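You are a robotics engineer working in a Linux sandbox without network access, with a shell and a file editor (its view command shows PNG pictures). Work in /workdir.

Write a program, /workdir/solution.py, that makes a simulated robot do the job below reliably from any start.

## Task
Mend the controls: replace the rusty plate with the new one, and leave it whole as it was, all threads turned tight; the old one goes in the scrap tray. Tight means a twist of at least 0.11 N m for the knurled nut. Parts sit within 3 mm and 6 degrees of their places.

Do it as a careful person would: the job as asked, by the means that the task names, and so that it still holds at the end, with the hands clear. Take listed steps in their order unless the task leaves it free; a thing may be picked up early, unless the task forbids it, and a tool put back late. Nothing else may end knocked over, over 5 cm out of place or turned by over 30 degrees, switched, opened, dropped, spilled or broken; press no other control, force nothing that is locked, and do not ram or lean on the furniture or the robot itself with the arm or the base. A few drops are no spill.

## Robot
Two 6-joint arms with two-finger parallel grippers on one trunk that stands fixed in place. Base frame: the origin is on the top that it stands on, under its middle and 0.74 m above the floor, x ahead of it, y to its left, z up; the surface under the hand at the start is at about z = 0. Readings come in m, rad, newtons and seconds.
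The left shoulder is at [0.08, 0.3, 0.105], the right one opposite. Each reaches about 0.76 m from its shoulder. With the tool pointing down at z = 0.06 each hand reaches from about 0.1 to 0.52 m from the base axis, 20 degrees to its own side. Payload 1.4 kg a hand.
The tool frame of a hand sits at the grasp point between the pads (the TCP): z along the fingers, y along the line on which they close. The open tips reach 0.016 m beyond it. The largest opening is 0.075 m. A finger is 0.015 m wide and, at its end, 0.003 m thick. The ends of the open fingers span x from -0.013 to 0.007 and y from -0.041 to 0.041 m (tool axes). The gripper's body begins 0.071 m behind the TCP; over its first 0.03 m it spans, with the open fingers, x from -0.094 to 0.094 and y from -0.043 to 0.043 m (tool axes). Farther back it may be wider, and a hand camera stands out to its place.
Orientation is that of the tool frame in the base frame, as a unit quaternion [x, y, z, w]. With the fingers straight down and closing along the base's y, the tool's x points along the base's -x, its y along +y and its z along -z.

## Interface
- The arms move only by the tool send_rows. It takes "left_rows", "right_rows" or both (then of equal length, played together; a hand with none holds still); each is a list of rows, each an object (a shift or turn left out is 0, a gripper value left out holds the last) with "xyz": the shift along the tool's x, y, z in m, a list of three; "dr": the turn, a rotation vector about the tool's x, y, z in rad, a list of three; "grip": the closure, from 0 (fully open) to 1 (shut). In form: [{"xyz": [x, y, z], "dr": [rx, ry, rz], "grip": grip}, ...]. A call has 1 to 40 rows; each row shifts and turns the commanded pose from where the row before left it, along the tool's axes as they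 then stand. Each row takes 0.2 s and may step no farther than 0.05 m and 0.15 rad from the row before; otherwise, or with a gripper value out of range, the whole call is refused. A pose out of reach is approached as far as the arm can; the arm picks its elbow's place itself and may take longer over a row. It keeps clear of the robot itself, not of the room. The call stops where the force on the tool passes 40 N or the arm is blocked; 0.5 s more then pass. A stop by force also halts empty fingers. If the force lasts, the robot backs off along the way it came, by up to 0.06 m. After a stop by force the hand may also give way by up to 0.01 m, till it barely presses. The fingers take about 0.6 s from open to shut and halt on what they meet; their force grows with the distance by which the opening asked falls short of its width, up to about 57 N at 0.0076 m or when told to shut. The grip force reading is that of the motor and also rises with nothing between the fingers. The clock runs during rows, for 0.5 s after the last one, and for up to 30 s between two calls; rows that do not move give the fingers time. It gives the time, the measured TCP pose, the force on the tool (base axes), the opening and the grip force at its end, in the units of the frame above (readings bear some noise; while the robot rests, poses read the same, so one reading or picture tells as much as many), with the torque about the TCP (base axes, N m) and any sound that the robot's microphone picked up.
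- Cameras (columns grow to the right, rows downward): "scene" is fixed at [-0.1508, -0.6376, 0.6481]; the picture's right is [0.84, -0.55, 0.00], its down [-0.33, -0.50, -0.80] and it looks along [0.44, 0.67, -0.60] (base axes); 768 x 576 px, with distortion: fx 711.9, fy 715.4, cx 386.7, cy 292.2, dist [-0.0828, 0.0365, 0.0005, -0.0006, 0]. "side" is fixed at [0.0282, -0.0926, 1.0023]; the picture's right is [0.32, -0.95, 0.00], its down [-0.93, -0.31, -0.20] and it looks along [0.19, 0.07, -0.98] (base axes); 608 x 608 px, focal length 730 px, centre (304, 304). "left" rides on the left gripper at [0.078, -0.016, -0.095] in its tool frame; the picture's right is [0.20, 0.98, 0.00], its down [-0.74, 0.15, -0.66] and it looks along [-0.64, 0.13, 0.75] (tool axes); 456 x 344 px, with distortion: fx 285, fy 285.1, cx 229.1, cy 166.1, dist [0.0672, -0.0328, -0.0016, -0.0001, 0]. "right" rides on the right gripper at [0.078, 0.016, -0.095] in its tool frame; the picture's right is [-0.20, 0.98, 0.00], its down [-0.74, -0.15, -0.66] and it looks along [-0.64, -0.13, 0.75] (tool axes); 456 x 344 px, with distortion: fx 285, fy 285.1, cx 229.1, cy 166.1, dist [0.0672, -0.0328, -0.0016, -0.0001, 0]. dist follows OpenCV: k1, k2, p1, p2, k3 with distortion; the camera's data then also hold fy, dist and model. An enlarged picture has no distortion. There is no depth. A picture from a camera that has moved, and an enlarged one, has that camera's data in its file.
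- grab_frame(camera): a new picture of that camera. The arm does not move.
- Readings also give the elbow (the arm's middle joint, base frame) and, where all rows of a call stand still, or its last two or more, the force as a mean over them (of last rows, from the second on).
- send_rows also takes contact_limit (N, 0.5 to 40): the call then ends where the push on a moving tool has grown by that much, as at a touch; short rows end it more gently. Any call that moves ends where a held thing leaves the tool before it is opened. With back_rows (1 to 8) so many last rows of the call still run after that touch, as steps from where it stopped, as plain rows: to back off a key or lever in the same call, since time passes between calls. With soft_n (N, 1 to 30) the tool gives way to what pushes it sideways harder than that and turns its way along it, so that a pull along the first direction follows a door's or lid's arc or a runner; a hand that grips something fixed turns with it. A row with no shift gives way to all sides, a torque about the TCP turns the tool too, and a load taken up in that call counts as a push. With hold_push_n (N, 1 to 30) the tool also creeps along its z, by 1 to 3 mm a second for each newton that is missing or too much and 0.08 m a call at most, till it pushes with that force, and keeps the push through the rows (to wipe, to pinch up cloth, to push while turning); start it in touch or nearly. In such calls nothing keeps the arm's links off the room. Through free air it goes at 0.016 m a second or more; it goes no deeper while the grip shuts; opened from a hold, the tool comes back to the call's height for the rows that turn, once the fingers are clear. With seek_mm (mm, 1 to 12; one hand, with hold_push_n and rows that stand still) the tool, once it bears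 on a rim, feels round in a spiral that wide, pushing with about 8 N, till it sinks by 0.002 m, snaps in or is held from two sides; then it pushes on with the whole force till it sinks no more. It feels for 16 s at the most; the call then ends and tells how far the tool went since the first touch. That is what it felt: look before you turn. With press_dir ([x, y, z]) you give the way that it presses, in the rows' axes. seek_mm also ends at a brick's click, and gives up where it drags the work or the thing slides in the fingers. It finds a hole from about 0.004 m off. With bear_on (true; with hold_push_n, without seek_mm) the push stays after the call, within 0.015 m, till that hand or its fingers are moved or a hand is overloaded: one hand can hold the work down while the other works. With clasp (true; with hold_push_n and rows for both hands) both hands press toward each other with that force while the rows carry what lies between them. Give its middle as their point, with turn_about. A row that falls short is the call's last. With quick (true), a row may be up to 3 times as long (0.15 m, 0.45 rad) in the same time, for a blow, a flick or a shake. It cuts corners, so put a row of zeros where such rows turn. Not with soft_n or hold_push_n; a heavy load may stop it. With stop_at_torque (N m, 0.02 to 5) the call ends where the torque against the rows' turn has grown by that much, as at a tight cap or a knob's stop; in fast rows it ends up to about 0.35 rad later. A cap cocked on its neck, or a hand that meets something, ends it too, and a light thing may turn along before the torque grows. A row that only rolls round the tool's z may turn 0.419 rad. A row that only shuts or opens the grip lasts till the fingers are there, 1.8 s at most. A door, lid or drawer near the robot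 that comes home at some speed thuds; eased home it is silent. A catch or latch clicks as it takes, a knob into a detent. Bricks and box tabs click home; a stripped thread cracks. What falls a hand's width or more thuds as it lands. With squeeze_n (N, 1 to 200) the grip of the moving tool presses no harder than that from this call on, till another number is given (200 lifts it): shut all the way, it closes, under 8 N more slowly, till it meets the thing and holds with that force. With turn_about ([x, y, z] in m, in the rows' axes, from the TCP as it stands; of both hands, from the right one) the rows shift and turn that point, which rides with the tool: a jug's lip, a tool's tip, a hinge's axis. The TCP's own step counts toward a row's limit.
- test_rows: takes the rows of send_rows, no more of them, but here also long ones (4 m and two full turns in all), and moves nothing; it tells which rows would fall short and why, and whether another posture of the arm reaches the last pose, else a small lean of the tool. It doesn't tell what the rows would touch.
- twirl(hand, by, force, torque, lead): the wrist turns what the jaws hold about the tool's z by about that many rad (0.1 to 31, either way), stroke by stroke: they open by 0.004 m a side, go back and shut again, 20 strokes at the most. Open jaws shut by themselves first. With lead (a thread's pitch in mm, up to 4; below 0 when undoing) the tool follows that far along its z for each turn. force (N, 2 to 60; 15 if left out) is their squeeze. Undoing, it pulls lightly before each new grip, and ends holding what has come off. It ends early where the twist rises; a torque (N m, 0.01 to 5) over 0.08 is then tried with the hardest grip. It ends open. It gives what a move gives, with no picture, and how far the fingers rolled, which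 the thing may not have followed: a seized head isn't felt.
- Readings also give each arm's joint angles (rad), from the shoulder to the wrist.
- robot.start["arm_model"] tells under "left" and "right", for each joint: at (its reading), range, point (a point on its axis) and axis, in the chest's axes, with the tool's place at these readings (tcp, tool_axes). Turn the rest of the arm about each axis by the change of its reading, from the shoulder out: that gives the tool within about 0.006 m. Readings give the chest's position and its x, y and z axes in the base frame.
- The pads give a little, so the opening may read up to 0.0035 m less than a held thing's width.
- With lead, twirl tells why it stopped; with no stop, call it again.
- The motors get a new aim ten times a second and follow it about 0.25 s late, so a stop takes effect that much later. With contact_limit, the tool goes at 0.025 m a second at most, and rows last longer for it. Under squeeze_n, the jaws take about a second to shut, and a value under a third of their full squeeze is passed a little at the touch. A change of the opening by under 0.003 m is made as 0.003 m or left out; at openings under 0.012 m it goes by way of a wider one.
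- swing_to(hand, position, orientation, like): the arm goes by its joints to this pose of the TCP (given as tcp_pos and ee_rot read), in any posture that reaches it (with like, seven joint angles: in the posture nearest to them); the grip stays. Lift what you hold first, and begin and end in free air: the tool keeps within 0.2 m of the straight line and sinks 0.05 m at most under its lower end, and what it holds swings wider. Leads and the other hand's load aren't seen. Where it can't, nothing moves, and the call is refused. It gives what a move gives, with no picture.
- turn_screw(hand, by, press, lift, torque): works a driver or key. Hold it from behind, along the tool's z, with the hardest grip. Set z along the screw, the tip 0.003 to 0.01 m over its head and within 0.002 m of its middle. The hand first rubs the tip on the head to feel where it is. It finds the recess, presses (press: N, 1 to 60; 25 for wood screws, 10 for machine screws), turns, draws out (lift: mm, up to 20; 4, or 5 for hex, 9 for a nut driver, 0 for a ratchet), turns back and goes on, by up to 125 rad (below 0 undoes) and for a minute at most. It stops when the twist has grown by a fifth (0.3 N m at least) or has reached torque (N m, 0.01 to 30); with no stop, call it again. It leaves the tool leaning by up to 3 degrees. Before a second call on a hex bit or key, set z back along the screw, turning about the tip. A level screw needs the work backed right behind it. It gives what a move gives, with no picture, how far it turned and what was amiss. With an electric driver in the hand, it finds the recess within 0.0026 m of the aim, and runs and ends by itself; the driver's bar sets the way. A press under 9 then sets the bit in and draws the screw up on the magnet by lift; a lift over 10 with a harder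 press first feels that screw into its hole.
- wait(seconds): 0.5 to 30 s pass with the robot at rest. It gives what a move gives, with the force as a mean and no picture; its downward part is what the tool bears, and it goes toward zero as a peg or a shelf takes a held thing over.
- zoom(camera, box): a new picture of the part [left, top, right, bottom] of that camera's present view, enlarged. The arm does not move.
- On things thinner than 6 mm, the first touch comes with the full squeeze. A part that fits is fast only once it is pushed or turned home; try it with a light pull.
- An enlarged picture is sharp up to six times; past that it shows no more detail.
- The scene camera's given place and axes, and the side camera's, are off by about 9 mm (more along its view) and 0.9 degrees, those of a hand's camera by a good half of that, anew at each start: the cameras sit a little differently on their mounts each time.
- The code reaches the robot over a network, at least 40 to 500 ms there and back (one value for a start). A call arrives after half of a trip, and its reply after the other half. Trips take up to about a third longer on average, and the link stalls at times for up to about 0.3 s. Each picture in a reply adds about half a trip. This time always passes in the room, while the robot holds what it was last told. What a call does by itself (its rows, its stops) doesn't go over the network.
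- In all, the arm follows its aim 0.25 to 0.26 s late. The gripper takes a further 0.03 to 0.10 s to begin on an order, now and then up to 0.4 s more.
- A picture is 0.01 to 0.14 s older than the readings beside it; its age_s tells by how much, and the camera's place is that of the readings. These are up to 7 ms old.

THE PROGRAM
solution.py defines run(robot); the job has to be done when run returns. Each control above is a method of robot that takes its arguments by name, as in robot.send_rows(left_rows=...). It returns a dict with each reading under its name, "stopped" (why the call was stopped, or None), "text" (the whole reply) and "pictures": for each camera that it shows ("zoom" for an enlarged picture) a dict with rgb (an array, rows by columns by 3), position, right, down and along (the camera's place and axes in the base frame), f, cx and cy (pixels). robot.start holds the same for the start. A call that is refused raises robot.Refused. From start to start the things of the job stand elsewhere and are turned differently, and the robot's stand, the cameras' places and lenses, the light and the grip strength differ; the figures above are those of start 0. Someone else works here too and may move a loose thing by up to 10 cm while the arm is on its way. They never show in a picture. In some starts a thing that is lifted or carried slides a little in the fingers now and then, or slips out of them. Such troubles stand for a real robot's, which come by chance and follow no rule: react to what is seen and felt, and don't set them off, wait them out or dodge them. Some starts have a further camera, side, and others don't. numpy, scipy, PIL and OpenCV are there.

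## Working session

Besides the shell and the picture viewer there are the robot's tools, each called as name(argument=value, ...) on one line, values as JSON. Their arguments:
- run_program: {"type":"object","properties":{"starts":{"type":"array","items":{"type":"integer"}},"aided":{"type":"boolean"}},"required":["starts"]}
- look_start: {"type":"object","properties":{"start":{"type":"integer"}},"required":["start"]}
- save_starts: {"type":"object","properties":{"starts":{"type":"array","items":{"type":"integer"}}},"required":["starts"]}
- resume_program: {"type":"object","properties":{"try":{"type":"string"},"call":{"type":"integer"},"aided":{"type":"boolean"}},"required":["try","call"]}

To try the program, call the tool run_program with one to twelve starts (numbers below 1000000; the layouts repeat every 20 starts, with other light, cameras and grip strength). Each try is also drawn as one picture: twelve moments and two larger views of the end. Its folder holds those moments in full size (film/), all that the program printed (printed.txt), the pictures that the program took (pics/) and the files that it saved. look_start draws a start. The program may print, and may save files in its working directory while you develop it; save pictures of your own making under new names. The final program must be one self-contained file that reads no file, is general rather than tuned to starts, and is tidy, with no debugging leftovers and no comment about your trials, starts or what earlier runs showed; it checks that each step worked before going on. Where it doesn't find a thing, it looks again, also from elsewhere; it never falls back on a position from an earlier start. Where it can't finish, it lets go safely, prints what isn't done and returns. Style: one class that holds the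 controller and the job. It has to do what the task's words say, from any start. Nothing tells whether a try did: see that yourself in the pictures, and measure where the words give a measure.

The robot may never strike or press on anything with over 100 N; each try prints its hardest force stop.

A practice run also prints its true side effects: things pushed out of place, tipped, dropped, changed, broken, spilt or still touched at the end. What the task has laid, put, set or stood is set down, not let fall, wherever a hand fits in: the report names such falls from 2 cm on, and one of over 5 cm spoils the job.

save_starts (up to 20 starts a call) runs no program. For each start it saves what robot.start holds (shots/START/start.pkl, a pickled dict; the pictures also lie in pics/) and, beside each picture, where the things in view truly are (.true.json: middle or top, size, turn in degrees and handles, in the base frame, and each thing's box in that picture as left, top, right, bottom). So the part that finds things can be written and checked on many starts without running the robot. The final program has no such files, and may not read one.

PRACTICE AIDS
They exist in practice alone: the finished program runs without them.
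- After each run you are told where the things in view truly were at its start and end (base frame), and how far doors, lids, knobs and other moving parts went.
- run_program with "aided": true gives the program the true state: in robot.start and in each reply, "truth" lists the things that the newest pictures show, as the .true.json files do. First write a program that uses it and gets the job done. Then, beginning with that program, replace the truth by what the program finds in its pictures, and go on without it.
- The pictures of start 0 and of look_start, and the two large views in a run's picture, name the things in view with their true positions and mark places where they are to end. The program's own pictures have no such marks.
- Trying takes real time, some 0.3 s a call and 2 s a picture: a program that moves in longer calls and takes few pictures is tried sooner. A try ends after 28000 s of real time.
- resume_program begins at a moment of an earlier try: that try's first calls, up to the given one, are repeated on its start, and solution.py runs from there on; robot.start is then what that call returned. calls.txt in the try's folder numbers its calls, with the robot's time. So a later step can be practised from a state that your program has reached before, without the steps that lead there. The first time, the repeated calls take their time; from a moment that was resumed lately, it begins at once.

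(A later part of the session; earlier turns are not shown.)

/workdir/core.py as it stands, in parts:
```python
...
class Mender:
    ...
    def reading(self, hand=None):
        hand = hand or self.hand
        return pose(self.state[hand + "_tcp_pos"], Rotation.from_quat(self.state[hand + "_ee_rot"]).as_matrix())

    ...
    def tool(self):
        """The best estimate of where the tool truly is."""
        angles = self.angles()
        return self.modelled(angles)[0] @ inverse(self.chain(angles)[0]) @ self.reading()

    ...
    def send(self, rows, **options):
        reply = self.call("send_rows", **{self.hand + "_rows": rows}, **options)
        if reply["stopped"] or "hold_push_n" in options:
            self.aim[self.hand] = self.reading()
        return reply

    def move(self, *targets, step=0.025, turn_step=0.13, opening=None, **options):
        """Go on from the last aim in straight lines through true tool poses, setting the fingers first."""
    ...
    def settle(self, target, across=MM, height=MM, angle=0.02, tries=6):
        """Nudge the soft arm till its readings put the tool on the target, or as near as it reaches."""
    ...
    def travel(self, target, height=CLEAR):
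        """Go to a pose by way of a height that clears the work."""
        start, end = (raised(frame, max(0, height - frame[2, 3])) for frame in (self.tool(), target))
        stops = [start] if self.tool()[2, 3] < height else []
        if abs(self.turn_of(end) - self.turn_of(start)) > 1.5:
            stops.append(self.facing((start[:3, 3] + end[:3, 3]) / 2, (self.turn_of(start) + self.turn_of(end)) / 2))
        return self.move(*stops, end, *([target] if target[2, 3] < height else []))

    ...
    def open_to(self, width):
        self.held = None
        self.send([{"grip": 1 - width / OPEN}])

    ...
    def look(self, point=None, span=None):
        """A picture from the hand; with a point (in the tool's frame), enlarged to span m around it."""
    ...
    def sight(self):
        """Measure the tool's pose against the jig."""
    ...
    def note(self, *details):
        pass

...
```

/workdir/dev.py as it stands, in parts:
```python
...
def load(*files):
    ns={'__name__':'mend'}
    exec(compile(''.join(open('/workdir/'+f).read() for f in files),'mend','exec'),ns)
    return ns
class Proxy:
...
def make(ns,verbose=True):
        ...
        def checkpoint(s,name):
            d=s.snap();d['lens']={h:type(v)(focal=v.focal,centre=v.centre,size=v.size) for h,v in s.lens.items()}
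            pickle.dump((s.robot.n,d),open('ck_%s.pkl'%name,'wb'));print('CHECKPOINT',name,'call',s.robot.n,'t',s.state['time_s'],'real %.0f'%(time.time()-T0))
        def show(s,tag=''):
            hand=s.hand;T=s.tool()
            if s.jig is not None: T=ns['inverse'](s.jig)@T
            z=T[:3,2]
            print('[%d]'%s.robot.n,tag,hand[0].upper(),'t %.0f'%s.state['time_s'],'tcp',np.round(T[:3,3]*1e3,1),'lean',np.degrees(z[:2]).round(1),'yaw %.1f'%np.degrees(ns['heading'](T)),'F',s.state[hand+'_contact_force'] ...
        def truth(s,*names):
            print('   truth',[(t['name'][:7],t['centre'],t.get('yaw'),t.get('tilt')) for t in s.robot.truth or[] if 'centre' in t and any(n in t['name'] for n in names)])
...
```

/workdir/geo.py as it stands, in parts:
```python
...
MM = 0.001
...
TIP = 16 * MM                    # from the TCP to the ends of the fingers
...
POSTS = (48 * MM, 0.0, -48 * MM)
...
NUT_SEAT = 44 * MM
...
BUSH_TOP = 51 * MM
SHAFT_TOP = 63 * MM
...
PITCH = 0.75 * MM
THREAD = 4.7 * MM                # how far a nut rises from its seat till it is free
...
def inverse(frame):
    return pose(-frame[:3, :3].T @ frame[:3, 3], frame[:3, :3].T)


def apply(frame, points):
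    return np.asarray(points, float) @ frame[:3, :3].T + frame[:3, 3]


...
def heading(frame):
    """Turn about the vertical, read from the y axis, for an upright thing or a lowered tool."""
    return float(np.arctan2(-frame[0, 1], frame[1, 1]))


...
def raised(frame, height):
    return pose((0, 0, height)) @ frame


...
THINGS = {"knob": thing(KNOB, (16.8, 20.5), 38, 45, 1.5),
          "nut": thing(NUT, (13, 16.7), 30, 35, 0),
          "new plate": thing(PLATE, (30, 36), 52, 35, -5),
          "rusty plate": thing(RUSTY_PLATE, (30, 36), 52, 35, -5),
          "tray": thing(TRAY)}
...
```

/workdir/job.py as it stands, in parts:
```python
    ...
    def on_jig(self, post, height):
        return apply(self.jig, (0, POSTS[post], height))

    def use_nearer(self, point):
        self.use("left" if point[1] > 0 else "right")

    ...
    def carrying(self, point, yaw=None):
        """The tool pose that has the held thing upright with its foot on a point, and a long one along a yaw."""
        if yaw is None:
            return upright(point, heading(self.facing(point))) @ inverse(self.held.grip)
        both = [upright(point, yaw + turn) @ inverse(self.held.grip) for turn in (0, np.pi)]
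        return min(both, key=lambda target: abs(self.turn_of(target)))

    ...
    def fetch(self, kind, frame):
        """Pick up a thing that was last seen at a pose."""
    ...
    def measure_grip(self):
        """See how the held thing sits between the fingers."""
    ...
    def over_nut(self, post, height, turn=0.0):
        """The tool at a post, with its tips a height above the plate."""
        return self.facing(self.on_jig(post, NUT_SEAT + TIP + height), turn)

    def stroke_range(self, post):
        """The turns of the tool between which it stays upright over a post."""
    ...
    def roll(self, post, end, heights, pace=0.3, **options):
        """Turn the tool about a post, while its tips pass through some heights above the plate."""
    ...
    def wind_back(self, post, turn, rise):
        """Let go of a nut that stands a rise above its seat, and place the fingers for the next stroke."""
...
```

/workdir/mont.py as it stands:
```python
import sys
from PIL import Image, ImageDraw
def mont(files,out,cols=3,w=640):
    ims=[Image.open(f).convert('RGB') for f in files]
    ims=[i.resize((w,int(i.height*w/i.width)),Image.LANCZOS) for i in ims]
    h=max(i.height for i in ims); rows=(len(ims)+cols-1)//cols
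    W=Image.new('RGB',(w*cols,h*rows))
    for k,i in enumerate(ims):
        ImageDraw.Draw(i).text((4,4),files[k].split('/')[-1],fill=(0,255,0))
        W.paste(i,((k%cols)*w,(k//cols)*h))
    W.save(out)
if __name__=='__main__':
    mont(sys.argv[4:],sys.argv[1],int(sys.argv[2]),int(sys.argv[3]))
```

```bash
cd /workdir; cut -c1-260 runs/018_start5/printed.txt
```

```text
resumed 566.4 566.7
---- offset 0 0 0
[302] above L t 574 tcp [ 0.7 -0.7 76.4] lean [-0.5  0. ] yaw -90.1 F [-0.9, -0.2, -0.7] Tz 0.03 w 33.3 32.5
[303] down L t 576 tcp [ 0.7  0.1 64.4] lean [-0.5 -0.1] yaw -89.9 F [-3.1, 4.1, -1.0] Tz 0.01 w 33.3 33.2
[306] on bush L t 579 tcp [ 0.5 -0.5 61.4] lean [-0.2 -0.3] yaw -89.9 F [2.3, -2.3, 0.9] Tz 0.0 w 33.3 32.6
   [307] send_rows says: the left tool went since the first touch: [0.0002, 0.0004, -0.0003]
[307] sought L t 597 tcp [ 1.3  1.  51.1] lean [ 0.9 -1. ] yaw -89.8 F [-3.2, 0.9, 4.6] Tz 0.02 w 33.3 32.9
   truth [('new pla', [0.282, 0.031, 0.043], -90.0, 0), ('control', [0.282, 0.03, 0.032], -90.0, 0)]
[309] lifted L t 599 tcp [ 1.9  1.2 62.5] lean [ 0.5 -0.8] yaw -89.7 F [-3.6, 3.0, -1.9] Tz 0.0 w 33.3 32.9
   [311] fit held share 0.70 n 133 sigma [0.1  0.18 0.33] at [ 1.15  1.22 53.66]
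   grip [-0.05 -0.1   1.02  0.3  -0.04 -0.13] [ 0.23 -0.05  8.86]
---- offset 1.2 0 0
[315] above L t 604 tcp [ 1.4 -0.6 77.2] lean [-0.3 -0.3] yaw -89.6 F [1.1, -0.7, -0.7] Tz -0.03 w 33.3 33.1
[316] down L t 606 tcp [ 1.3 -0.5 64.6] lean [-0.  -0.4] yaw -89.6 F [5.2, -5.4, 1.3] Tz 0.01 w 33.3 32.9
[318] on bush L t 608 tcp [ 1.   0.2 61.6] lean [-0.2 -0.4] yaw -89.6 F [-0.7, 1.6, -0.7] Tz 0.04 w 33.3 32.5
   [319] STOPPED send_rows: stopped in row 3 (left hand): it sank and bears again, or is held from two sides; the commanded pose is now the measured one
   [319] send_rows says: the left tool went since the first touch: [-0.001, 0.0006, -0.0091] | stopped in row 3 (left hand): it sank and bears again, or is held from two sides; the commanded pose is now the measured one
[319] sought L t 611 tcp [-0.3  0.4 51.9] lean [-0.3 -0.3] yaw -89.6 F [0.1, -0.2, -0.6] Tz -0.01 w 33.3 32.3
   truth [('new pla', [0.282, 0.031, 0.043], -89.0, 1), ('control', [0.282, 0.03, 0.032], -90.0, 0)]
[321] lifted L t 613 tcp [ 0.   0.9 64.9] lean [-0.6  0.2] yaw -89.6 F [-0.9, 1.6, -2.7] Tz 0.02 w 33.3 33.1
   [323] fit held share 0.68 n 129 sigma [0.14 0.16 0.45] at [ 0.49  1.08 55.97]
   grip [-0.07  0.03  0.21 -1.    0.04 -0.06] [ 0.25 -0.12  8.65]
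---- offset 0 1.5 0
[330] above L t 622 tcp [ 0.2  1.2 75.8] lean [-0.1  0.8] yaw -89.7 F [2.3, -2.7, 0.3] Tz 0.02 w 33.3 33.1
[331] down L t 623 tcp [-0.8  2.3 64.8] lean [-0.1  0.8] yaw -89.7 F [1.8, -1.8, 1.2] Tz 0.01 w 33.3 32.8
[333] on bush L t 625 tcp [ 0.3  0.8 61. ] lean [-0.1  0.8] yaw -89.7 F [-2.6, 3.4, -1.8] Tz -0.01 w 33.3 33.0
   [334] send_rows says: the left tool went since the first touch: [0.0005, 0.0001, -0.0003]
[334] sought L t 644 tcp [ 0.9  0.7 51.1] lean [ 1.  -0.1] yaw -90.4 F [1.7, -3.4, 6.3] Tz 0.16 w 33.3 32.7
   truth [('new pla', [0.282, 0.031, 0.043], -90.0, 0), ('control', [0.282, 0.03, 0.032], -90.0, 0)]
[336] lifted L t 646 tcp [ 1.2  2.  57.5] lean [-0.   0.4] yaw -90.0 F [-4.0, 3.6, -3.0] Tz 0.06 w 33.3 32.9
   [338] fit held share 0.73 n 138 sigma [0.09 0.17 0.28] at [ 0.67  2.62 48.34]
   grip [ 0.19  0.42 -0.5   0.81 -0.17  0.22] [0.66 0.07 9.16]
---- offset 0 -1.5 0
[342] above L t 651 tcp [-0.3 -2.3 77.5] lean [-0.2 -0.1] yaw -90.1 F [0.1, 1.0, -1.1] Tz 0.03 w 33.3 32.6
[343] down L t 652 tcp [-1.4 -1.7 65.6] lean [-0.1 -0.3] yaw -90.2 F [0.3, -1.4, 0.8] Tz 0.05 w 33.3 32.5
[346] on bush L t 655 tcp [ 0.3 -1.8 61.1] lean [-0.4  0. ] yaw -89.9 F [-0.1, -2.0, -1.9] Tz 0.07 w 33.3 33.0
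   [347] send_rows says: the left tool went since the first touch: [0.0002, 0.0001, -0.0002]
[347] sought L t 673 tcp [-0.1 -2.3 60.2] lean [ 1.  -0.2] yaw -90.1 F [-0.3, 0.4, 6.4] Tz 0.02 w 33.3 32.4
   truth [('new pla', [0.282, 0.028, 0.052], -90.0, 1), ('control', [0.282, 0.03, 0.032], -90.0, 0)]
[349] lifted L t 675 tcp [-0.5 -2.  68.2] lean [0.4 0.2] yaw -89.8 F [-2.4, 3.7, -2.0] Tz 0.01 w 33.3 33.0
   [351] fit held share 0.69 n 131 sigma [0.12 0.21 0.33] at [ 0.09 -1.55 59.88]
   grip [ 0.07 -0.22  0.57  0.48 -0.02 -0.01] [0.45 0.14 8.59]
---- offset -1 1 0.7
[357] above L t 682 tcp [-0.8  0.5 76.3] lean [-0.5 -0.7] yaw -89.3 F [0.4, 1.2, 0.1] Tz 0.0 w 33.3 33.3
[358] down L t 684 tcp [ 0.8 -1.6 63.3] lean [-0.4 -0.8] yaw -89.3 F [0.3, 0.0, -0.3] Tz 0.03 w 33.3 33.0
[361] on bush L t 687 tcp [-0.8  0.7 59.4] lean [-0.4 -0.3] yaw -89.3 F [1.7, -1.6, -0.9] Tz -0.04 w 33.3 33.2
   [362] send_rows says: the left tool went since the first touch: [-0.0002, 0.0001, -0.0003]
[362] sought L t 705 tcp [ 0.5  1.4 50.6] lean [ 1.2 -1.7] yaw -89.8 F [-0.2, -2.4, 8.7] Tz 0.13 w 33.3 32.6
   truth [('new pla', [0.282, 0.031, 0.043], -90.0, 1), ('control', [0.282, 0.03, 0.032], -90.0, 0)]
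[364] lifted L t 707 tcp [-0.3  2.6 58.7] lean [ 0.5 -1.3] yaw -89.7 F [-3.1, 2.4, -2.9] Tz 0.07 w 33.3 32.9
   [366] fit held share 0.74 n 141 sigma [0.1  0.17 0.29] at [-0.22  2.14 50.24]
   grip [-0.07 -0.23  0.13  0.65  0.01 -0.25] [0.22 0.06 8.45]
---- offset 0 0 -1.0
[373] above L t 715 tcp [ 0.1  0.9 75.4] lean [-0.4 -1.1] yaw -90.6 F [-0.7, 1.2, 1.0] Tz 0.02 w 33.3 32.2
[374] down L t 717 tcp [ 1.2 -1.  63.3] lean [-0.3 -1.2] yaw -90.5 F [1.8, -2.7, 1.7] Tz 0.06 w 33.3 33.0
[377] on bush L t 720 tcp [ 0.8  0.3 59.1] lean [-0.4 -1.1] yaw -90.6 F [4.1, -4.8, -0.5] Tz 0.11 w 33.3 32.8
   [378] send_rows says: the left tool went since the first touch: [-0.0001, 0.0, -0.0002]
[378] sought L t 738 tcp [ 0.9  0.8 50.7] lean [ 0.8 -2.2] yaw -90.7 F [-1.3, 0.1, 5.7] Tz 0.27 w 33.3 32.2
   truth [('new pla', [0.282, 0.031, 0.043], -91.0, 0), ('control', [0.282, 0.03, 0.032], -90.0, 0)]
[380] lifted L t 740 tcp [ 0.4  1.6 60.1] lean [-0.1 -1.6] yaw -90.7 F [-3.6, 3.8, -2.2] Tz 0.06 w 33.3 32.6
   [382] fit held share 0.71 n 135 sigma [0.1  0.18 0.33] at [ 0.31  1.66 51.62]
   grip [-0.13  0.12  0.23  0.15  0.01  0.08] [ 0.33 -0.07  8.22]
```

```bash
cd /workdir && cat > solution.py <<'E'
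import sys; sys.path.insert(0,'/workdir')
import dev
ns=dev.load('geo.py','core.py','job.py');globals().update({k:v for k,v in ns.items() if not k.startswith('__')})
def foot(m): return apply(inverse(m.jig),(m.tool()@m.held.grip)[:3,3])*1e3
def wiggle(m,T,ledge,press,radius,turns=3,tap=0):
    n=8*turns;P=[]
    for k in range(n+1):
        r=radius*min(1,(k+2)/(n*0.8))*(k<n);a=k*np.pi/4
        P.append(T(r*np.cos(a),r*np.sin(a),ledge-press+tap*(-1)**k*(k<n)))
    m.move(*P)
def run(robot):
    m=dev.make(ns)(robot,'017_start5/ck_plate_above.pkl')
    T=lambda dx,dy,h:m.carrying(apply(m.jig,(dx*MM,dy*MM,h*MM)),heading(m.jig))
    for ox,oy in ((0,-2),(2,0),(0,2),(0,0)):
        U=lambda dx,dy,h:T(ox+dx,oy+dy,h)
        m.move(U(0,0,54),step=0.005);m.settle(U(0,0,53),0.7*MM,1*MM,0.01,4)
        m.move(U(0,0,47),step=0.003);print('plate',ox,oy,'down',foot(m))
        if foot(m)[2]>49.5: wiggle(m,U,51,4,5);print('   wiggled',foot(m));m.show()
    m.move(T(0,0,39),step=0.003);m.show('seat');print(foot(m));m.move(T(0,0,43));m.open_to(0.052);m.move(raised(m.tool(),0.035),step=0.01);m.plate='new plate'
    m.sight();m.truth('new','jig');m.checkpoint('plate_on')
    m.fetch('nut',m.parked['nut'][0]);m.truth('knurl')
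    T=lambda dx,dy,h:m.carrying(apply(m.jig,(dx*MM,POSTS[0]+dy*MM,h*MM)))
    m.travel(T(0,0,70));m.sight();m.measure_grip();m.settle(T(0,0,67));m.sight();m.truth('knurl');print(foot(m));m.checkpoint('nut_above')
    for method in ('wiggle','tap','seek'):
      for ox,oy in ((0,0),(1.5,0),(0,1.5),(-1.2,-1.2)):
        U=lambda dx,dy,h:T(ox+dx,oy+dy,h)
        m.move(U(0,0,55),step=0.005);m.settle(U(0,0,53),0.7*MM,1*MM,0.01,4)
        m.move(U(0,0,47),step=0.003);print(method,ox,oy,'down',foot(m)-(0,48,0))
        if foot(m)[2]>49.7:
            if method=='seek': m.send([{}]*3,hold_push_n=3,seek_mm=5)
            else: wiggle(m,U,51,4,5 if method=='wiggle' else 3.5,tap=2.5*(method=='tap'))
            print('   after',foot(m)-(0,48,0));m.show()
        m.aim['left']=m.reading();m.move(raised(m.tool(),0.010),step=0.004)
E
```

```text
(no output)
```

resume_program(try="017_start5", call=295, aided=true)

```text
start 5: the program ran to its end; ended at 837 s after 137 calls; force stops 0; side effects: cp nut0 is still touched; picture: runs/019_start5/film.png
truly, at the start (base frame, m): new plate middle [0.337, 0.251, 0.02], turned -108.0 degrees; knurled nut middle [0.282, 0.078, 0.047], turned -90.0 degrees; dome knob middle [0.282, 0.078, 0.062], turned -90.0 degrees; knurled nut middle [0.282, 0.03, 0.047], turned -90.0 degrees; dome knob middle [0.282, 0.03, 0.062], turned -90.0 degrees; knurled nut middle [0.282, -0.018, 0.047], turned -90.0 degrees; dome knob middle [0.282, -0.018, 0.062], turned -90.0 degrees; rusty plate middle [0.282, 0.03, 0.043], turned -90.0 degrees; scrap tray top [0.255, -0.243, 0.004], turned -75.0 degrees; control parts board middle [0.291, 0.265, 0.01], turned -108.0 degrees; scrap tray middle [0.255, -0.243, 0.014], turned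 -75.0 degrees; yellow patch lead middle [0.403, -0.516, 0.003]; blue patch lead middle [0.321, -0.516, 0.003]; red patch lead middle [0.239, -0.517, 0.003]; control jig middle [0.282, 0.03, 0.032], turned -90.0 degrees; control leaflet middle [0.565, 0.017, 0.133], turned -95.0 degrees
truly, at the end (base frame, m): new plate middle [0.282, 0.03, 0.043], turned -90.0 degrees; knurled nut middle [0.281, 0.076, 0.055], turned 27.0 degrees; dome knob middle [0.362, 0.079, 0.009], turned -81.0 degrees; knurled nut middle [0.203, 0.03, 0.003], turned 11.0 degrees; dome knob middle [0.358, 0.028, 0.009], turned -81.0 degrees; knurled nut middle [0.203, -0.02, 0.003], turned 38.0 degrees; dome knob middle [0.36, -0.015, 0.009], turned -97.0 degrees; rusty plate middle [0.254, -0.226, 0.005], turned -75.0 degrees; scrap tray top [0.263, -0.241, 0.004], turned -75.0 degrees; control jig middle [0.282, 0.03, 0.032], turned -90.0 degrees; scrap tray middle [0.263, -0.241, 0.014], turned -75.0 degrees; red patch lead middle [0.239, -0.517, 0.003]; control parts board middle [0.291, 0.265, 0.01], turned -108.0 degrees; blue patch lead middle [0.321, -0.516, 0.003]; yellow patch lead middle [0.403, -0.516, 0.003]; red plug middle [0.259, -0.6, 0.006], turned 86.0 degrees
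-0.  ] [-1.23 -0.05 15.1 ]
   truth [('knurled', [0.283, 0.079, 0.07], 26.0, 1), ('knurled', [0.203, 0.03, 0.003], 11.0, 0), ('knurled', [0.203, -0.02, 0.003], 38.0, 0)]
[ 0.82 48.52 67.1 ]
CHECKPOINT nut_above call 345 t 638.6 real 106
wiggle 0 0 down [-0.57 -1.02 48.85]
wiggle 1.5 0 down [ 1.39 -0.09 51.38]
   after [ 0.8   0.37 48.8 ]
[355]  L t 656 tcp [ 0.4 49.1 63.9] lean [-1.5  1. ] yaw -47.7 F [-1.9, 0.0, 1.8] Tz 0.05 w 14.7 28.8
wiggle 0 1.5 down [ 1.04  1.68 51.61]
   after [ 0.87  1.49 51.83]
[360]  L t 666 tcp [ 0.3 50.1 67. ] lean [-0.9  1.2] yaw -47.9 F [2.0, -2.1, 4.3] Tz 0.0 w 14.7 29.2
wiggle -1.2 -1.2 down [-1.48 -2.04 51.22]
   after [-0.54 -0.54 49.21]
[368]  L t 680 tcp [-1.  48.  64.4] lean [-1.4  1.8] yaw -48.5 F [2.7, -2.1, 1.0] Tz -0.01 w 14.7 29.3
tap 0 0 down [ 1.44 -1.57 51.85]
   after [-0.18 -0.24 48.92]
[376]  L t 694 tcp [-0.6 48.5 64. ] lean [-1.2  0.7] yaw -47.8 F [-2.6, 1.3, -1.0] Tz -0.06 w 14.7 29.1
tap 1.5 0 down [ 1.59 -0.76 51.67]
   after [ 1.17 -0.76 51.87]
[384]  L t 708 tcp [ 0.7 48.  67. ] lean [-1.   0.5] yaw -47.5 F [2.2, -2.9, 4.2] Tz -0.02 w 14.7 28.9
tap 0 1.5 down [-0.3   1.72 51.68]
   after [-0.34  1.92 51.81]
[392]  L t 721 tcp [-0.9 50.7 66.9] lean [-1.   0.8] yaw -47.8 F [1.2, -1.2, 2.4] Tz -0.04 w 14.7 29.2
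tap -1.2 -1.2 down [-0.57 -1.54 49.94]
   after [-0.98 -1.14 49.1 ]
[400]  L t 736 tcp [-1.5 47.4 64.2] lean [-1.1  1.4] yaw -48.5 F [3.6, -3.6, 2.1] Tz 0.0 w 14.7 29.0
seek 0 0 down [-0.62 -1.48 50.78]
   [407] send_rows says: the left tool went since the first touch: [-0.0003, -0.0007, 0.0001]
   after [-2.15 -1.91 49.13]
[407]  L t 760 tcp [-3.1 46.6 64.2] lean [0.6 1.6] yaw -48.1 F [4.8, 0.9, 4.0] Tz -0.08 w 14.7 29.2
seek 1.5 0 down [ 0.75 -1.9  51.76]
   [415] send_rows says: the left tool went since the first touch: [-0.0005, 0.0017, -0.0029]
   after [ 1.58  0.02 48.42]
[415]  L t 785 tcp [ 1.5 49.2 63.5] lean [-2.8 -1. ] yaw -47.2 F [-4.1, -0.6, 5.7] Tz 0.02 w 14.7 29.6
seek 0 1.5 down [ 2.16  2.26 51.71]
   [423] send_rows says: the left tool went since the first touch: [-0.0003, -0.0007, 0.0001]
   after [-0.06 -0.24 51.83]
[423]  L t 810 tcp [-0.8 48.1 67. ] lean [-0.3  2.3] yaw -47.6 F [4.8, -1.6, 6.5] Tz -0.04 w 14.7 29.1
seek -1.2 -1.2 down [-1.46 -3.21 51.74]
   [431] send_rows says: the left tool went since the first touch: [-0.0001, -0.0005, -0.0002]
   after [-2.43 -4.11 51.59]
[431]  L t 836 tcp [-3.2 44.3 66.7] lean [-0.1  1.9] yaw -48.0 F [3.8, 1.1, 6.6] Tz -0.12 w 14.7 29.1
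```

```bash
cd /workdir; cut -c1-260 runs/019_start5/printed.txt;  python3 mont.py v/a.png 4 480 runs/019_start5/ov/*.jpg
```

```text
resumed 566.4 566.7
plate 0 -2 down [-0.06 -0.82 51.13]
   wiggled [-0.42 -0.41 46.64]
[302]  L t 580 tcp [-0.3 -0.9 56.5] lean [-0.6  1.2] yaw -89.9 F [0.6, -2.5, -0.5] Tz 0.01 w 33.3 32.8
plate 2 0 down [ 2.27 -0.68 51.3 ]
   wiggled [ 0.52  0.34 44.79]
[309]  L t 593 tcp [ 0.7 -0.1 54.7] lean [-0.9  0.4] yaw -89.9 F [2.1, -2.5, 0.6] Tz 0.01 w 33.3 33.1
plate 0 2 down [ 0.82  2.62 51.61]
   wiggled [ 0.86  1.68 45.77]
[316]  L t 606 tcp [ 0.9  1.4 55.6] lean [-0.3 -0. ] yaw -89.9 F [3.3, -5.2, 0.0] Tz 0.0 w 33.3 33.4
plate 0 0 down [-0.31  0.27 48.56]
[320] seat L t 611 tcp [-0.5 -0.8 53.2] lean [-0.1 -0.2] yaw -90.0 F [-3.0, 4.2, -1.3] Tz -0.02 w 33.3 32.6
[-0.49 -0.5  43.33]
   truth [('new pla', [0.282, 0.03, 0.043], -90.0, 0), ('control', [0.282, 0.03, 0.032], -90.0, 0)]
CHECKPOINT plate_on call 324 t 614.6 real 73
   [327] fit nut share 0.90 n 73 sigma [0.29 0.27 0.64] at [-78.19  46.59   0.35]
   [330] fit nut share 0.92 n 97 sigma [0.31 0.29 0.5 ] at [-79.71  46.32   0.52]
[333] taking L t 626 tcp [-79.8  47.8  16.2] lean [-0.1  0.3] yaw -61.3 F [-1.5, 2.3, 2.4] Tz 0.08 w 30.3 0.0
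   [336] fit held share 1.00 n 64 sigma [0.65 0.25 0.88] at [-80.62  43.04  17.44]
   grip [ 0.53 -0.02  0.38  0.01 -0.86 -0.  ] [-1.33 -0.02 15.25]
   truth [('knurled', [0.203, 0.073, 0.02], 12.0, 1), ('knurled', [0.203, 0.03, 0.003], 11.0, 0), ('knurled', [0.203, -0.02, 0.003], 38.0, 0)]
   [339] fit held share 0.97 n 62 sigma [0.64 0.25 0.87] at [-3.01 43.24 67.08]
   grip [-0.1  -0.03  0.15  0.01 -0.34 -0.  ] [-1.23 -0.05 15.1 ]
   truth [('knurled', [0.283, 0.079, 0.07], 26.0, 1), ('knurled', [0.203, 0.03, 0.003], 11.0, 0), ('knurled', [0.203, -0.02, 0.003], 38.0, 0)]
[ 0.82 48.52 67.1 ]
CHECKPOINT nut_above call 345 t 638.6 real 106
wiggle 0 0 down [-0.57 -1.02 48.85]
wiggle 1.5 0 down [ 1.39 -0.09 51.38]
   after [ 0.8   0.37 48.8 ]
[355]  L t 656 tcp [ 0.4 49.1 63.9] lean [-1.5  1. ] yaw -47.7 F [-1.9, 0.0, 1.8] Tz 0.05 w 14.7 28.8
wiggle 0 1.5 down [ 1.04  1.68 51.61]
   after [ 0.87  1.49 51.83]
[360]  L t 666 tcp [ 0.3 50.1 67. ] lean [-0.9  1.2] yaw -47.9 F [2.0, -2.1, 4.3] Tz 0.0 w 14.7 29.2
wiggle -1.2 -1.2 down [-1.48 -2.04 51.22]
   after [-0.54 -0.54 49.21]
[368]  L t 680 tcp [-1.  48.  64.4] lean [-1.4  1.8] yaw -48.5 F [2.7, -2.1, 1.0] Tz -0.01 w 14.7 29.3
tap 0 0 down [ 1.44 -1.57 51.85]
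   after [-0.18 -0.24 48.92]
[376]  L t 694 tcp [-0.6 48.5 64. ] lean [-1.2  0.7] yaw -47.8 F [-2.6, 1.3, -1.0] Tz -0.06 w 14.7 29.1
tap 1.5 0 down [ 1.59 -0.76 51.67]
   after [ 1.17 -0.76 51.87]
[384]  L t 708 tcp [ 0.7 48.  67. ] lean [-1.   0.5] yaw -47.5 F [2.2, -2.9, 4.2] Tz -0.02 w 14.7 28.9
tap 0 1.5 down [-0.3   1.72 51.68]
   after [-0.34  1.92 51.81]
[392]  L t 721 tcp [-0.9 50.7 66.9] lean [-1.   0.8] yaw -47.8 F [1.2, -1.2, 2.4] Tz -0.04 w 14.7 29.2
tap -1.2 -1.2 down [-0.57 -1.54 49.94]
   after [-0.98 -1.14 49.1 ]
[400]  L t 736 tcp [-1.5 47.4 64.2] lean [-1.1  1.4] yaw -48.5 F [3.6, -3.6, 2.1] Tz 0.0 w 14.7 29.0
seek 0 0 down [-0.62 -1.48 50.78]
   [407] send_rows says: the left tool went since the first touch: [-0.0003, -0.0007, 0.0001]
   after [-2.15 -1.91 49.13]
[407]  L t 760 tcp [-3.1 46.6 64.2] lean [0.6 1.6] yaw -48.1 F [4.8, 0.9, 4.0] Tz -0.08 w 14.7 29.2
seek 1.5 0 down [ 0.75 -1.9  51.76]
   [415] send_rows says: the left tool went since the first touch: [-0.0005, 0.0017, -0.0029]
   after [ 1.58  0.02 48.42]
[415]  L t 785 tcp [ 1.5 49.2 63.5] lean [-2.8 -1. ] yaw -47.2 F [-4.1, -0.6, 5.7] Tz 0.02 w 14.7 29.6
seek 0 1.5 down [ 2.16  2.26 51.71]
   [423] send_rows says: the left tool went since the first touch: [-0.0003, -0.0007, 0.0001]
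   after [-0.06 -0.24 51.83]
[423]  L t 810 tcp [-0.8 48.1 67. ] lean [-0.3  2.3] yaw -47.6 F [4.8, -1.6, 6.5] Tz -0.04 w 14.7 29.1
seek -1.2 -1.2 down [-1.46 -3.21 51.74]
   [431] send_rows says: the left tool went since the first touch: [-0.0001, -0.0005, -0.0002]
   after [-2.43 -4.11 51.59]
[431]  L t 836 tcp [-3.2 44.3 66.7] lean [-0.1  1.9] yaw -48.0 F [3.8, 1.1, 6.6] Tz -0.12 w 14.7 29.1
```

View /workdir/v/a.png

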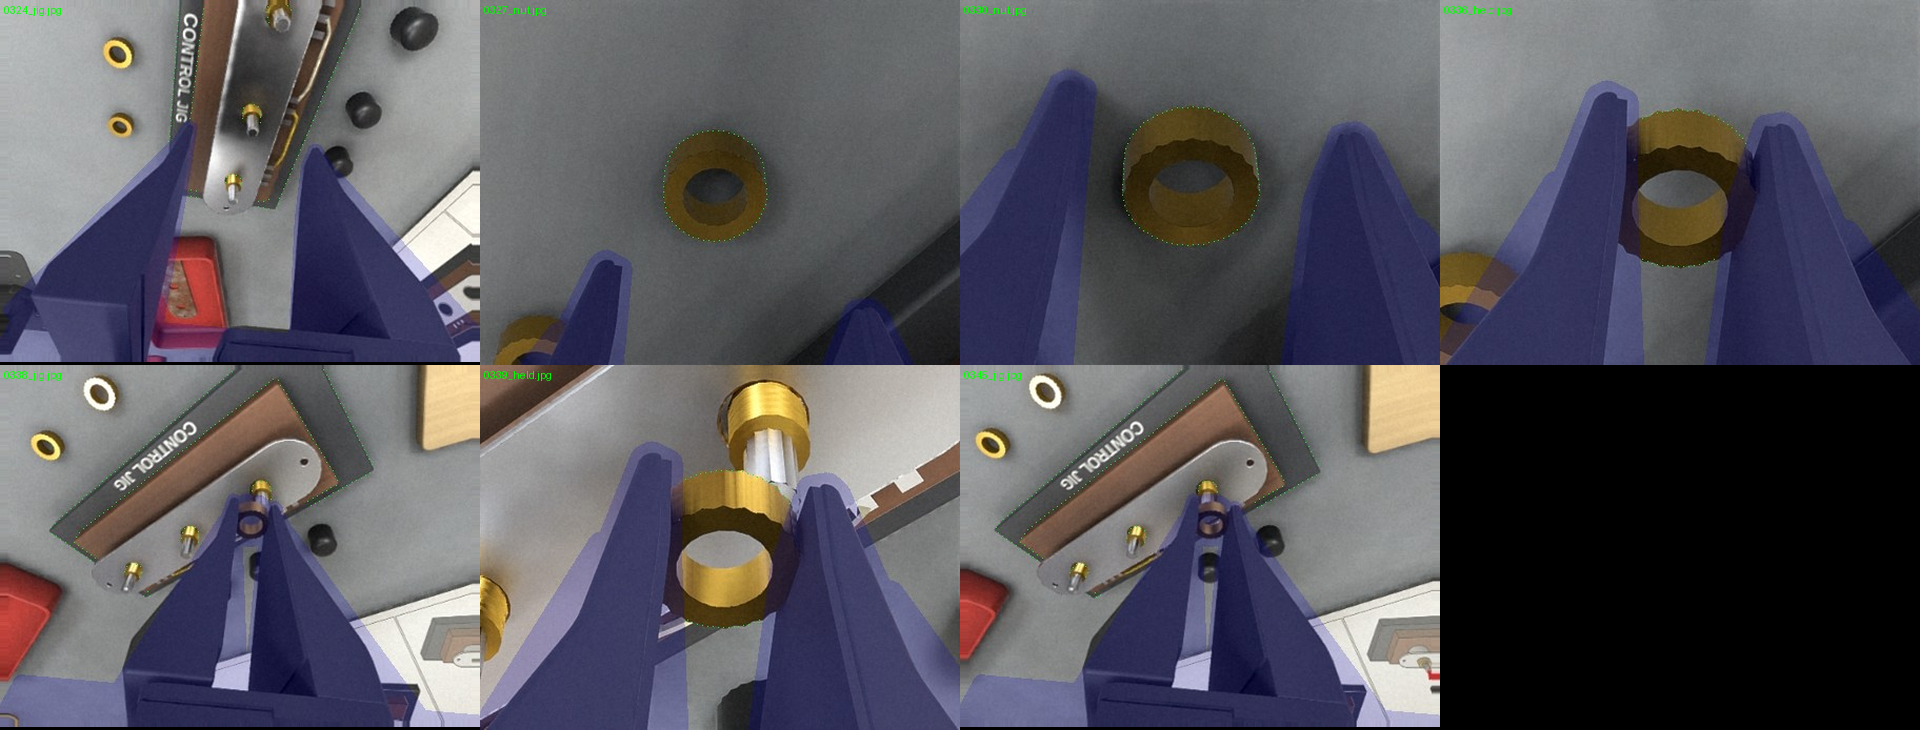

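```bash
cd /workdir && cat >> job.py <<'E'

    def foot(self):
        """Where the held thing's foot is, in the jig's frame."""
        return (inverse(self.jig) @ self.tool() @ self.held.grip)[:3, 3]

    def over_post(self, post, height, shift=(0, 0)):
        """The tool pose that has the held thing on a post's axis, with its foot at a height."""
        point = apply(self.jig, (shift[0], POSTS[post] + shift[1], height))
        return self.carrying(point, None if THINGS[self.held.kind].round else heading(self.jig))

    def bring(self, post):
        """Carry the held thing to just above a post, and measure both there."""
        self.travel(self.over_post(post, SHAFT_TOP + 10 * MM))
        self.sight()
        self.measure_grip()
        self.settle(self.over_post(post, SHAFT_TOP + 5 * MM), 2 * MM, 2 * MM)
        self.sight()

    def lower_past(self, post, ledge):
        """Lower the held thing past a ledge on a post; where it catches, circle lightly till it sinks."""
        for centre in np.array([(0, 0), (0, 0), (1, 0), (-1, 0), (0, 1), (0, -1)]) * 1.5 * MM:
            self.move(self.over_post(post, ledge + 4 * MM, centre), step=0.005)
            self.settle(self.over_post(post, ledge + 2 * MM, centre), 0.7 * MM, MM, 0.015, 4)
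            self.move(self.over_post(post, ledge - 4 * MM, centre), step=0.003)
            print("   down", ledge, centre * 1e3, self.foot() * 1e3 - (0, POSTS[post] * 1e3, 0))
            if self.foot()[2] > ledge - 1.2 * MM:
                circles = [self.over_post(post, ledge - (0.5 + 4 * share) * MM,
                                          centre + (3 + 3 * share) * MM * np.array([np.cos(angle), np.sin(angle)]))
                           for share, angle in np.linspace((0, 0), (1, 8 * np.pi), 33)]
                self.move(*circles, self.over_post(post, ledge - 4 * MM, centre))
                print("   circled", self.foot() * 1e3 - (0, POSTS[post] * 1e3, 0))
            if self.foot()[2] < ledge - 1.2 * MM:
                return True
        return False

    def screw_nut(self, post):
        self.on_post["nut"][post] = None
        low, high = self.stroke_range(post)
        lead = PITCH * (high - low) / (2 * np.pi)
        height = self.tool()[2, 3] - TIP - NUT_SEAT
        self.roll(post, low, [height - 4 * MM] * 2, pace=0.12)
        self.note("started")
        rise = THREAD - lead / 2
        for stroke in range(int(2.5 * THREAD / lead)):
            height = self.wind_back(post, high, rise)
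            if rise > 0:
                press = 3 * MM if stroke < 2 else 0
                self.roll(post, low, [height - press, height - press - lead], opening=0, squeeze_n=40)
                self.note("rolled")
            else:
                reply = self.roll(post, low, [height] * 2, pace=0.1, opening=0, squeeze_n=60, stop_at_torque=0.15)
                self.note("tightened")
                if reply["stopped"]:
                    break
            rise = max(rise - lead, 0)
        self.open_to(26 * MM)
        self.note("opened")
        self.on_post["nut"][post] = True
        self.move(raised(self.tool(), 0.03), step=0.01)
E
cat > solution.py <<'E'
import sys; sys.path.insert(0,'/workdir')
import dev
ns=dev.load('geo.py','core.py','job.py');globals().update({k:v for k,v in ns.items() if not k.startswith('__')})
def run(robot):
    m=dev.make(ns)(robot,'019_start5/ck_nut_above.pkl')
    for p in (0,1,2):
        if p:
            m.use_nearer(m.on_jig(p,0));m.fetch('nut',m.parked['nut'][p]);m.bring(p)
        print(m.lower_past(p,SHAFT_TOP),m.lower_past(p,BUSH_TOP));m.screw_nut(p)
        m.travel(m.over_nut(p,0.02));m.sight();m.note('seated',m.look(apply(inverse(m.tool()),m.on_jig(p,0.047)),0.05));m.truth('knurl','jig','new')
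        m.checkpoint('screwed%d'%p)
    m.fetch('knob',m.parked['knob'][2]);m.bring(2);m.truth('knob');m.checkpoint('knob_above')
    print(m.lower_past(2,SHAFT_TOP));m.show('in')
    for h in (56,52,48,44,40,36):
        m.move(m.over_post(2,h*MM),step=0.002);m.show(str(h));print(m.foot()*1e3)
    m.look();m.truth('knob','jig')
E
```

```text
(no output)
```

resume_program(try="019_start5", call=345, aided=true)

```text
start 5: the program ran to its end; ended at 1077 s after 192 calls; force stops 0; side effects: cp knob2 is still touched; picture: runs/020_start5/film.png
truly, at the start (base frame, m): new plate middle [0.337, 0.251, 0.02], turned -108.0 degrees; knurled nut middle [0.282, 0.078, 0.047], turned -90.0 degrees; dome knob middle [0.282, 0.078, 0.062], turned -90.0 degrees; knurled nut middle [0.282, 0.03, 0.047], turned -90.0 degrees; dome knob middle [0.282, 0.03, 0.062], turned -90.0 degrees; knurled nut middle [0.282, -0.018, 0.047], turned -90.0 degrees; dome knob middle [0.282, -0.018, 0.062], turned -90.0 degrees; rusty plate middle [0.282, 0.03, 0.043], turned -90.0 degrees; scrap tray top [0.255, -0.243, 0.004], turned -75.0 degrees; control parts board middle [0.291, 0.265, 0.01], turned -108.0 degrees; scrap tray middle [0.255, -0.243, 0.014], turned -75.0 degrees; yellow patch lead middle [0.403, -0.516, 0.003]; blue patch lead middle [0.321, -0.516, 0.003]; red patch lead middle [0.239, -0.517, 0.003]; control jig middle [0.282, 0.03, 0.032], turned -90.0 degrees; control leaflet middle [0.565, 0.017, 0.133], turned -95.0 degrees
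truly, at the end (base frame, m): new plate middle [0.282, 0.03, 0.043], turned -90.0 degrees; knurled nut middle [0.282, 0.078, 0.047], turned -12.0 degrees; dome knob middle [0.362, 0.079, 0.009], turned -81.0 degrees; knurled nut middle [0.282, 0.03, 0.047], turned -14.0 degrees; dome knob middle [0.358, 0.028, 0.009], turned -81.0 degrees; knurled nut middle [0.282, -0.018, 0.047], turned -38.0 degrees; dome knob middle [0.282, -0.018, 0.062], turned -88.0 degrees; rusty plate middle [0.254, -0.226, 0.005], turned -75.0 degrees; scrap tray top [0.263, -0.241, 0.004], turned -75.0 degrees; control jig middle [0.282, 0.03, 0.032], turned -90.0 degrees; control parts board middle [0.291, 0.265, 0.01], turned -108.0 degrees; scrap tray middle [0.263, -0.241, 0.014], turned -75.0 degrees; control leaflet middle [0.565, 0.017, 0.133], turned -95.0 degrees; carton middle [0.117, 0.66, 0.011], turned 0.0 degrees; shipping box right side middle [0.165, 0.769, 0.002], turned to 0.0 degrees (shut 90.0, open 0.0)
truly, parts that move: shipping box right back ear turns from 90 (shut) to 0 (open) degrees: 0 at the start, 0 to 0 on the way, 0 at the end; shipping box right side turns from 90 (shut) to 0 (open) degrees: 0 at the start, 0 to 0 on the way, 0 at the end
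lean [-0.5 -0.3] yaw 157.1 F [0.7, 2.4, 1.7] Tz -0.1 w 14.4 55.5
[502] opened R t 1028 tcp [ -0.8 -48.6  61.2] lean [-0.7 -0.9] yaw 157.2 F [1.8, 4.6, 0.8] Tz -0.05 w 26.4 0.0
   truth [('new pla', [0.282, 0.03, 0.043], -90.0, 0), ('knurled', [0.282, 0.078, 0.047], -12.0, 0), ('knurled', [0.282, 0.03, 0.047], -14.0, 0), ('knurled', [0.282, -0.018, 0.047], -38.0, 0), ('control', [0.282, 0.03, 0.032], -90.0, 0)]
CHECKPOINT screwed2 call 506 t 1033.6 real 547
   [509] fit knob share 0.94 n 100 sigma [0.29 0.19 0.71] at [ 77.3  -45.59   0.42]
   [512] fit knob share 0.77 n 109 sigma [0.29 0.19 0.54] at [ 77.63 -46.63   0.09]
[515] taking R t 1045 tcp [ 78.1 -45.5  18.1] lean [0.1 0.1] yaw 42.3 F [4.3, 3.5, 0.5] Tz 0.03 w 38.4 0.2
   [518] fit held share 0.87 n 75 sigma [0.28 0.17 0.47] at [ 78.11 -46.72  20.82]
   grip [ 0.84 -0.05 -0.34 -0.   -0.07 -0.  ] [ 0.47 -0.05 17.78]
   [520] fit jig share 0.82 n 217 sigma [0.09 0.11 0.18] at [-0.85  1.3   0.68]
   [521] fit held share 0.91 n 79 sigma [0.26 0.17 0.42] at [  1.58 -50.    70.54]
   grip [ 0.05  0.02 -0.09 -0.02  0.25  0.  ] [ 0.42 -0.04 17.86]
   truth [('dome kn', [0.362, 0.079, 0.009], -81.0, 0), ('dome kn', [0.358, 0.028, 0.009], -81.0, 0), ('dome kn', [0.283, -0.018, 0.078], -89.0, 0)]
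CHECKPOINT knob_above call 523 t 1053.5 real 560
   down 0.063 [0. 0.] [-0.92  0.32 61.82]
   circled [-0.04 -0.39 56.63]
True
[530] in R t 1068 tcp [  0.1 -48.1  74.5] lean [0.3 0.1] yaw 50.6 F [-2.0, -2.7, -0.3] Tz -0.04 w 17.7 43.8
[531] 56 R t 1070 tcp [ -0.3 -48.5  73.2] lean [0.4 0. ] yaw 50.6 F [-2.3, -4.1, -0.9] Tz 0.07 w 17.7 43.2
[ -0.43 -48.85  55.34]
[532] 52 R t 1071 tcp [  0.3 -48.8  70.6] lean [0.4 0.2] yaw 50.5 F [-4.3, -4.1, -0.6] Tz 0.01 w 17.7 43.1
[  0.18 -49.12  52.74]
[533] 48 R t 1072 tcp [  0.3 -47.8  70.3] lean [0.4 0.2] yaw 50.6 F [1.5, 0.5, 3.8] Tz 0.02 w 17.7 43.4
[  0.19 -48.14  52.41]
[534] 44 R t 1074 tcp [ -0.2 -47.6  69.9] lean [0.6 0.5] yaw 50.6 F [2.4, 2.7, 6.9] Tz 0.03 w 17.7 43.7
[ -0.24 -47.83  52.06]
[535] 40 R t 1075 tcp [  0.1 -47.9  69.7] lean [0.6 0.5] yaw 50.6 F [1.8, 3.4, 7.8] Tz -0.02 w 17.7 43.2
[  0.06 -48.05  51.87]
   [536] send_rows says: heard: snap
[536] 36 R t 1077 tcp [  0.2 -48.2  68.7] lean [0.9 0.5] yaw 50.6 F [3.1, 3.7, 13.1] Tz -0.02 w 17.7 43.4
[  0.25 -48.35  50.87]
   truth [('dome kn', [0.362, 0.079, 0.009], -81.0, 0), ('dome kn', [0.358, 0.028, 0.009], -81.0, 0), ('dome kn', [0.282, -0.018, 0.062], -89.0, 1), ('control', [0.282, 0.03, 0.032], -90.0, 0)]
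```

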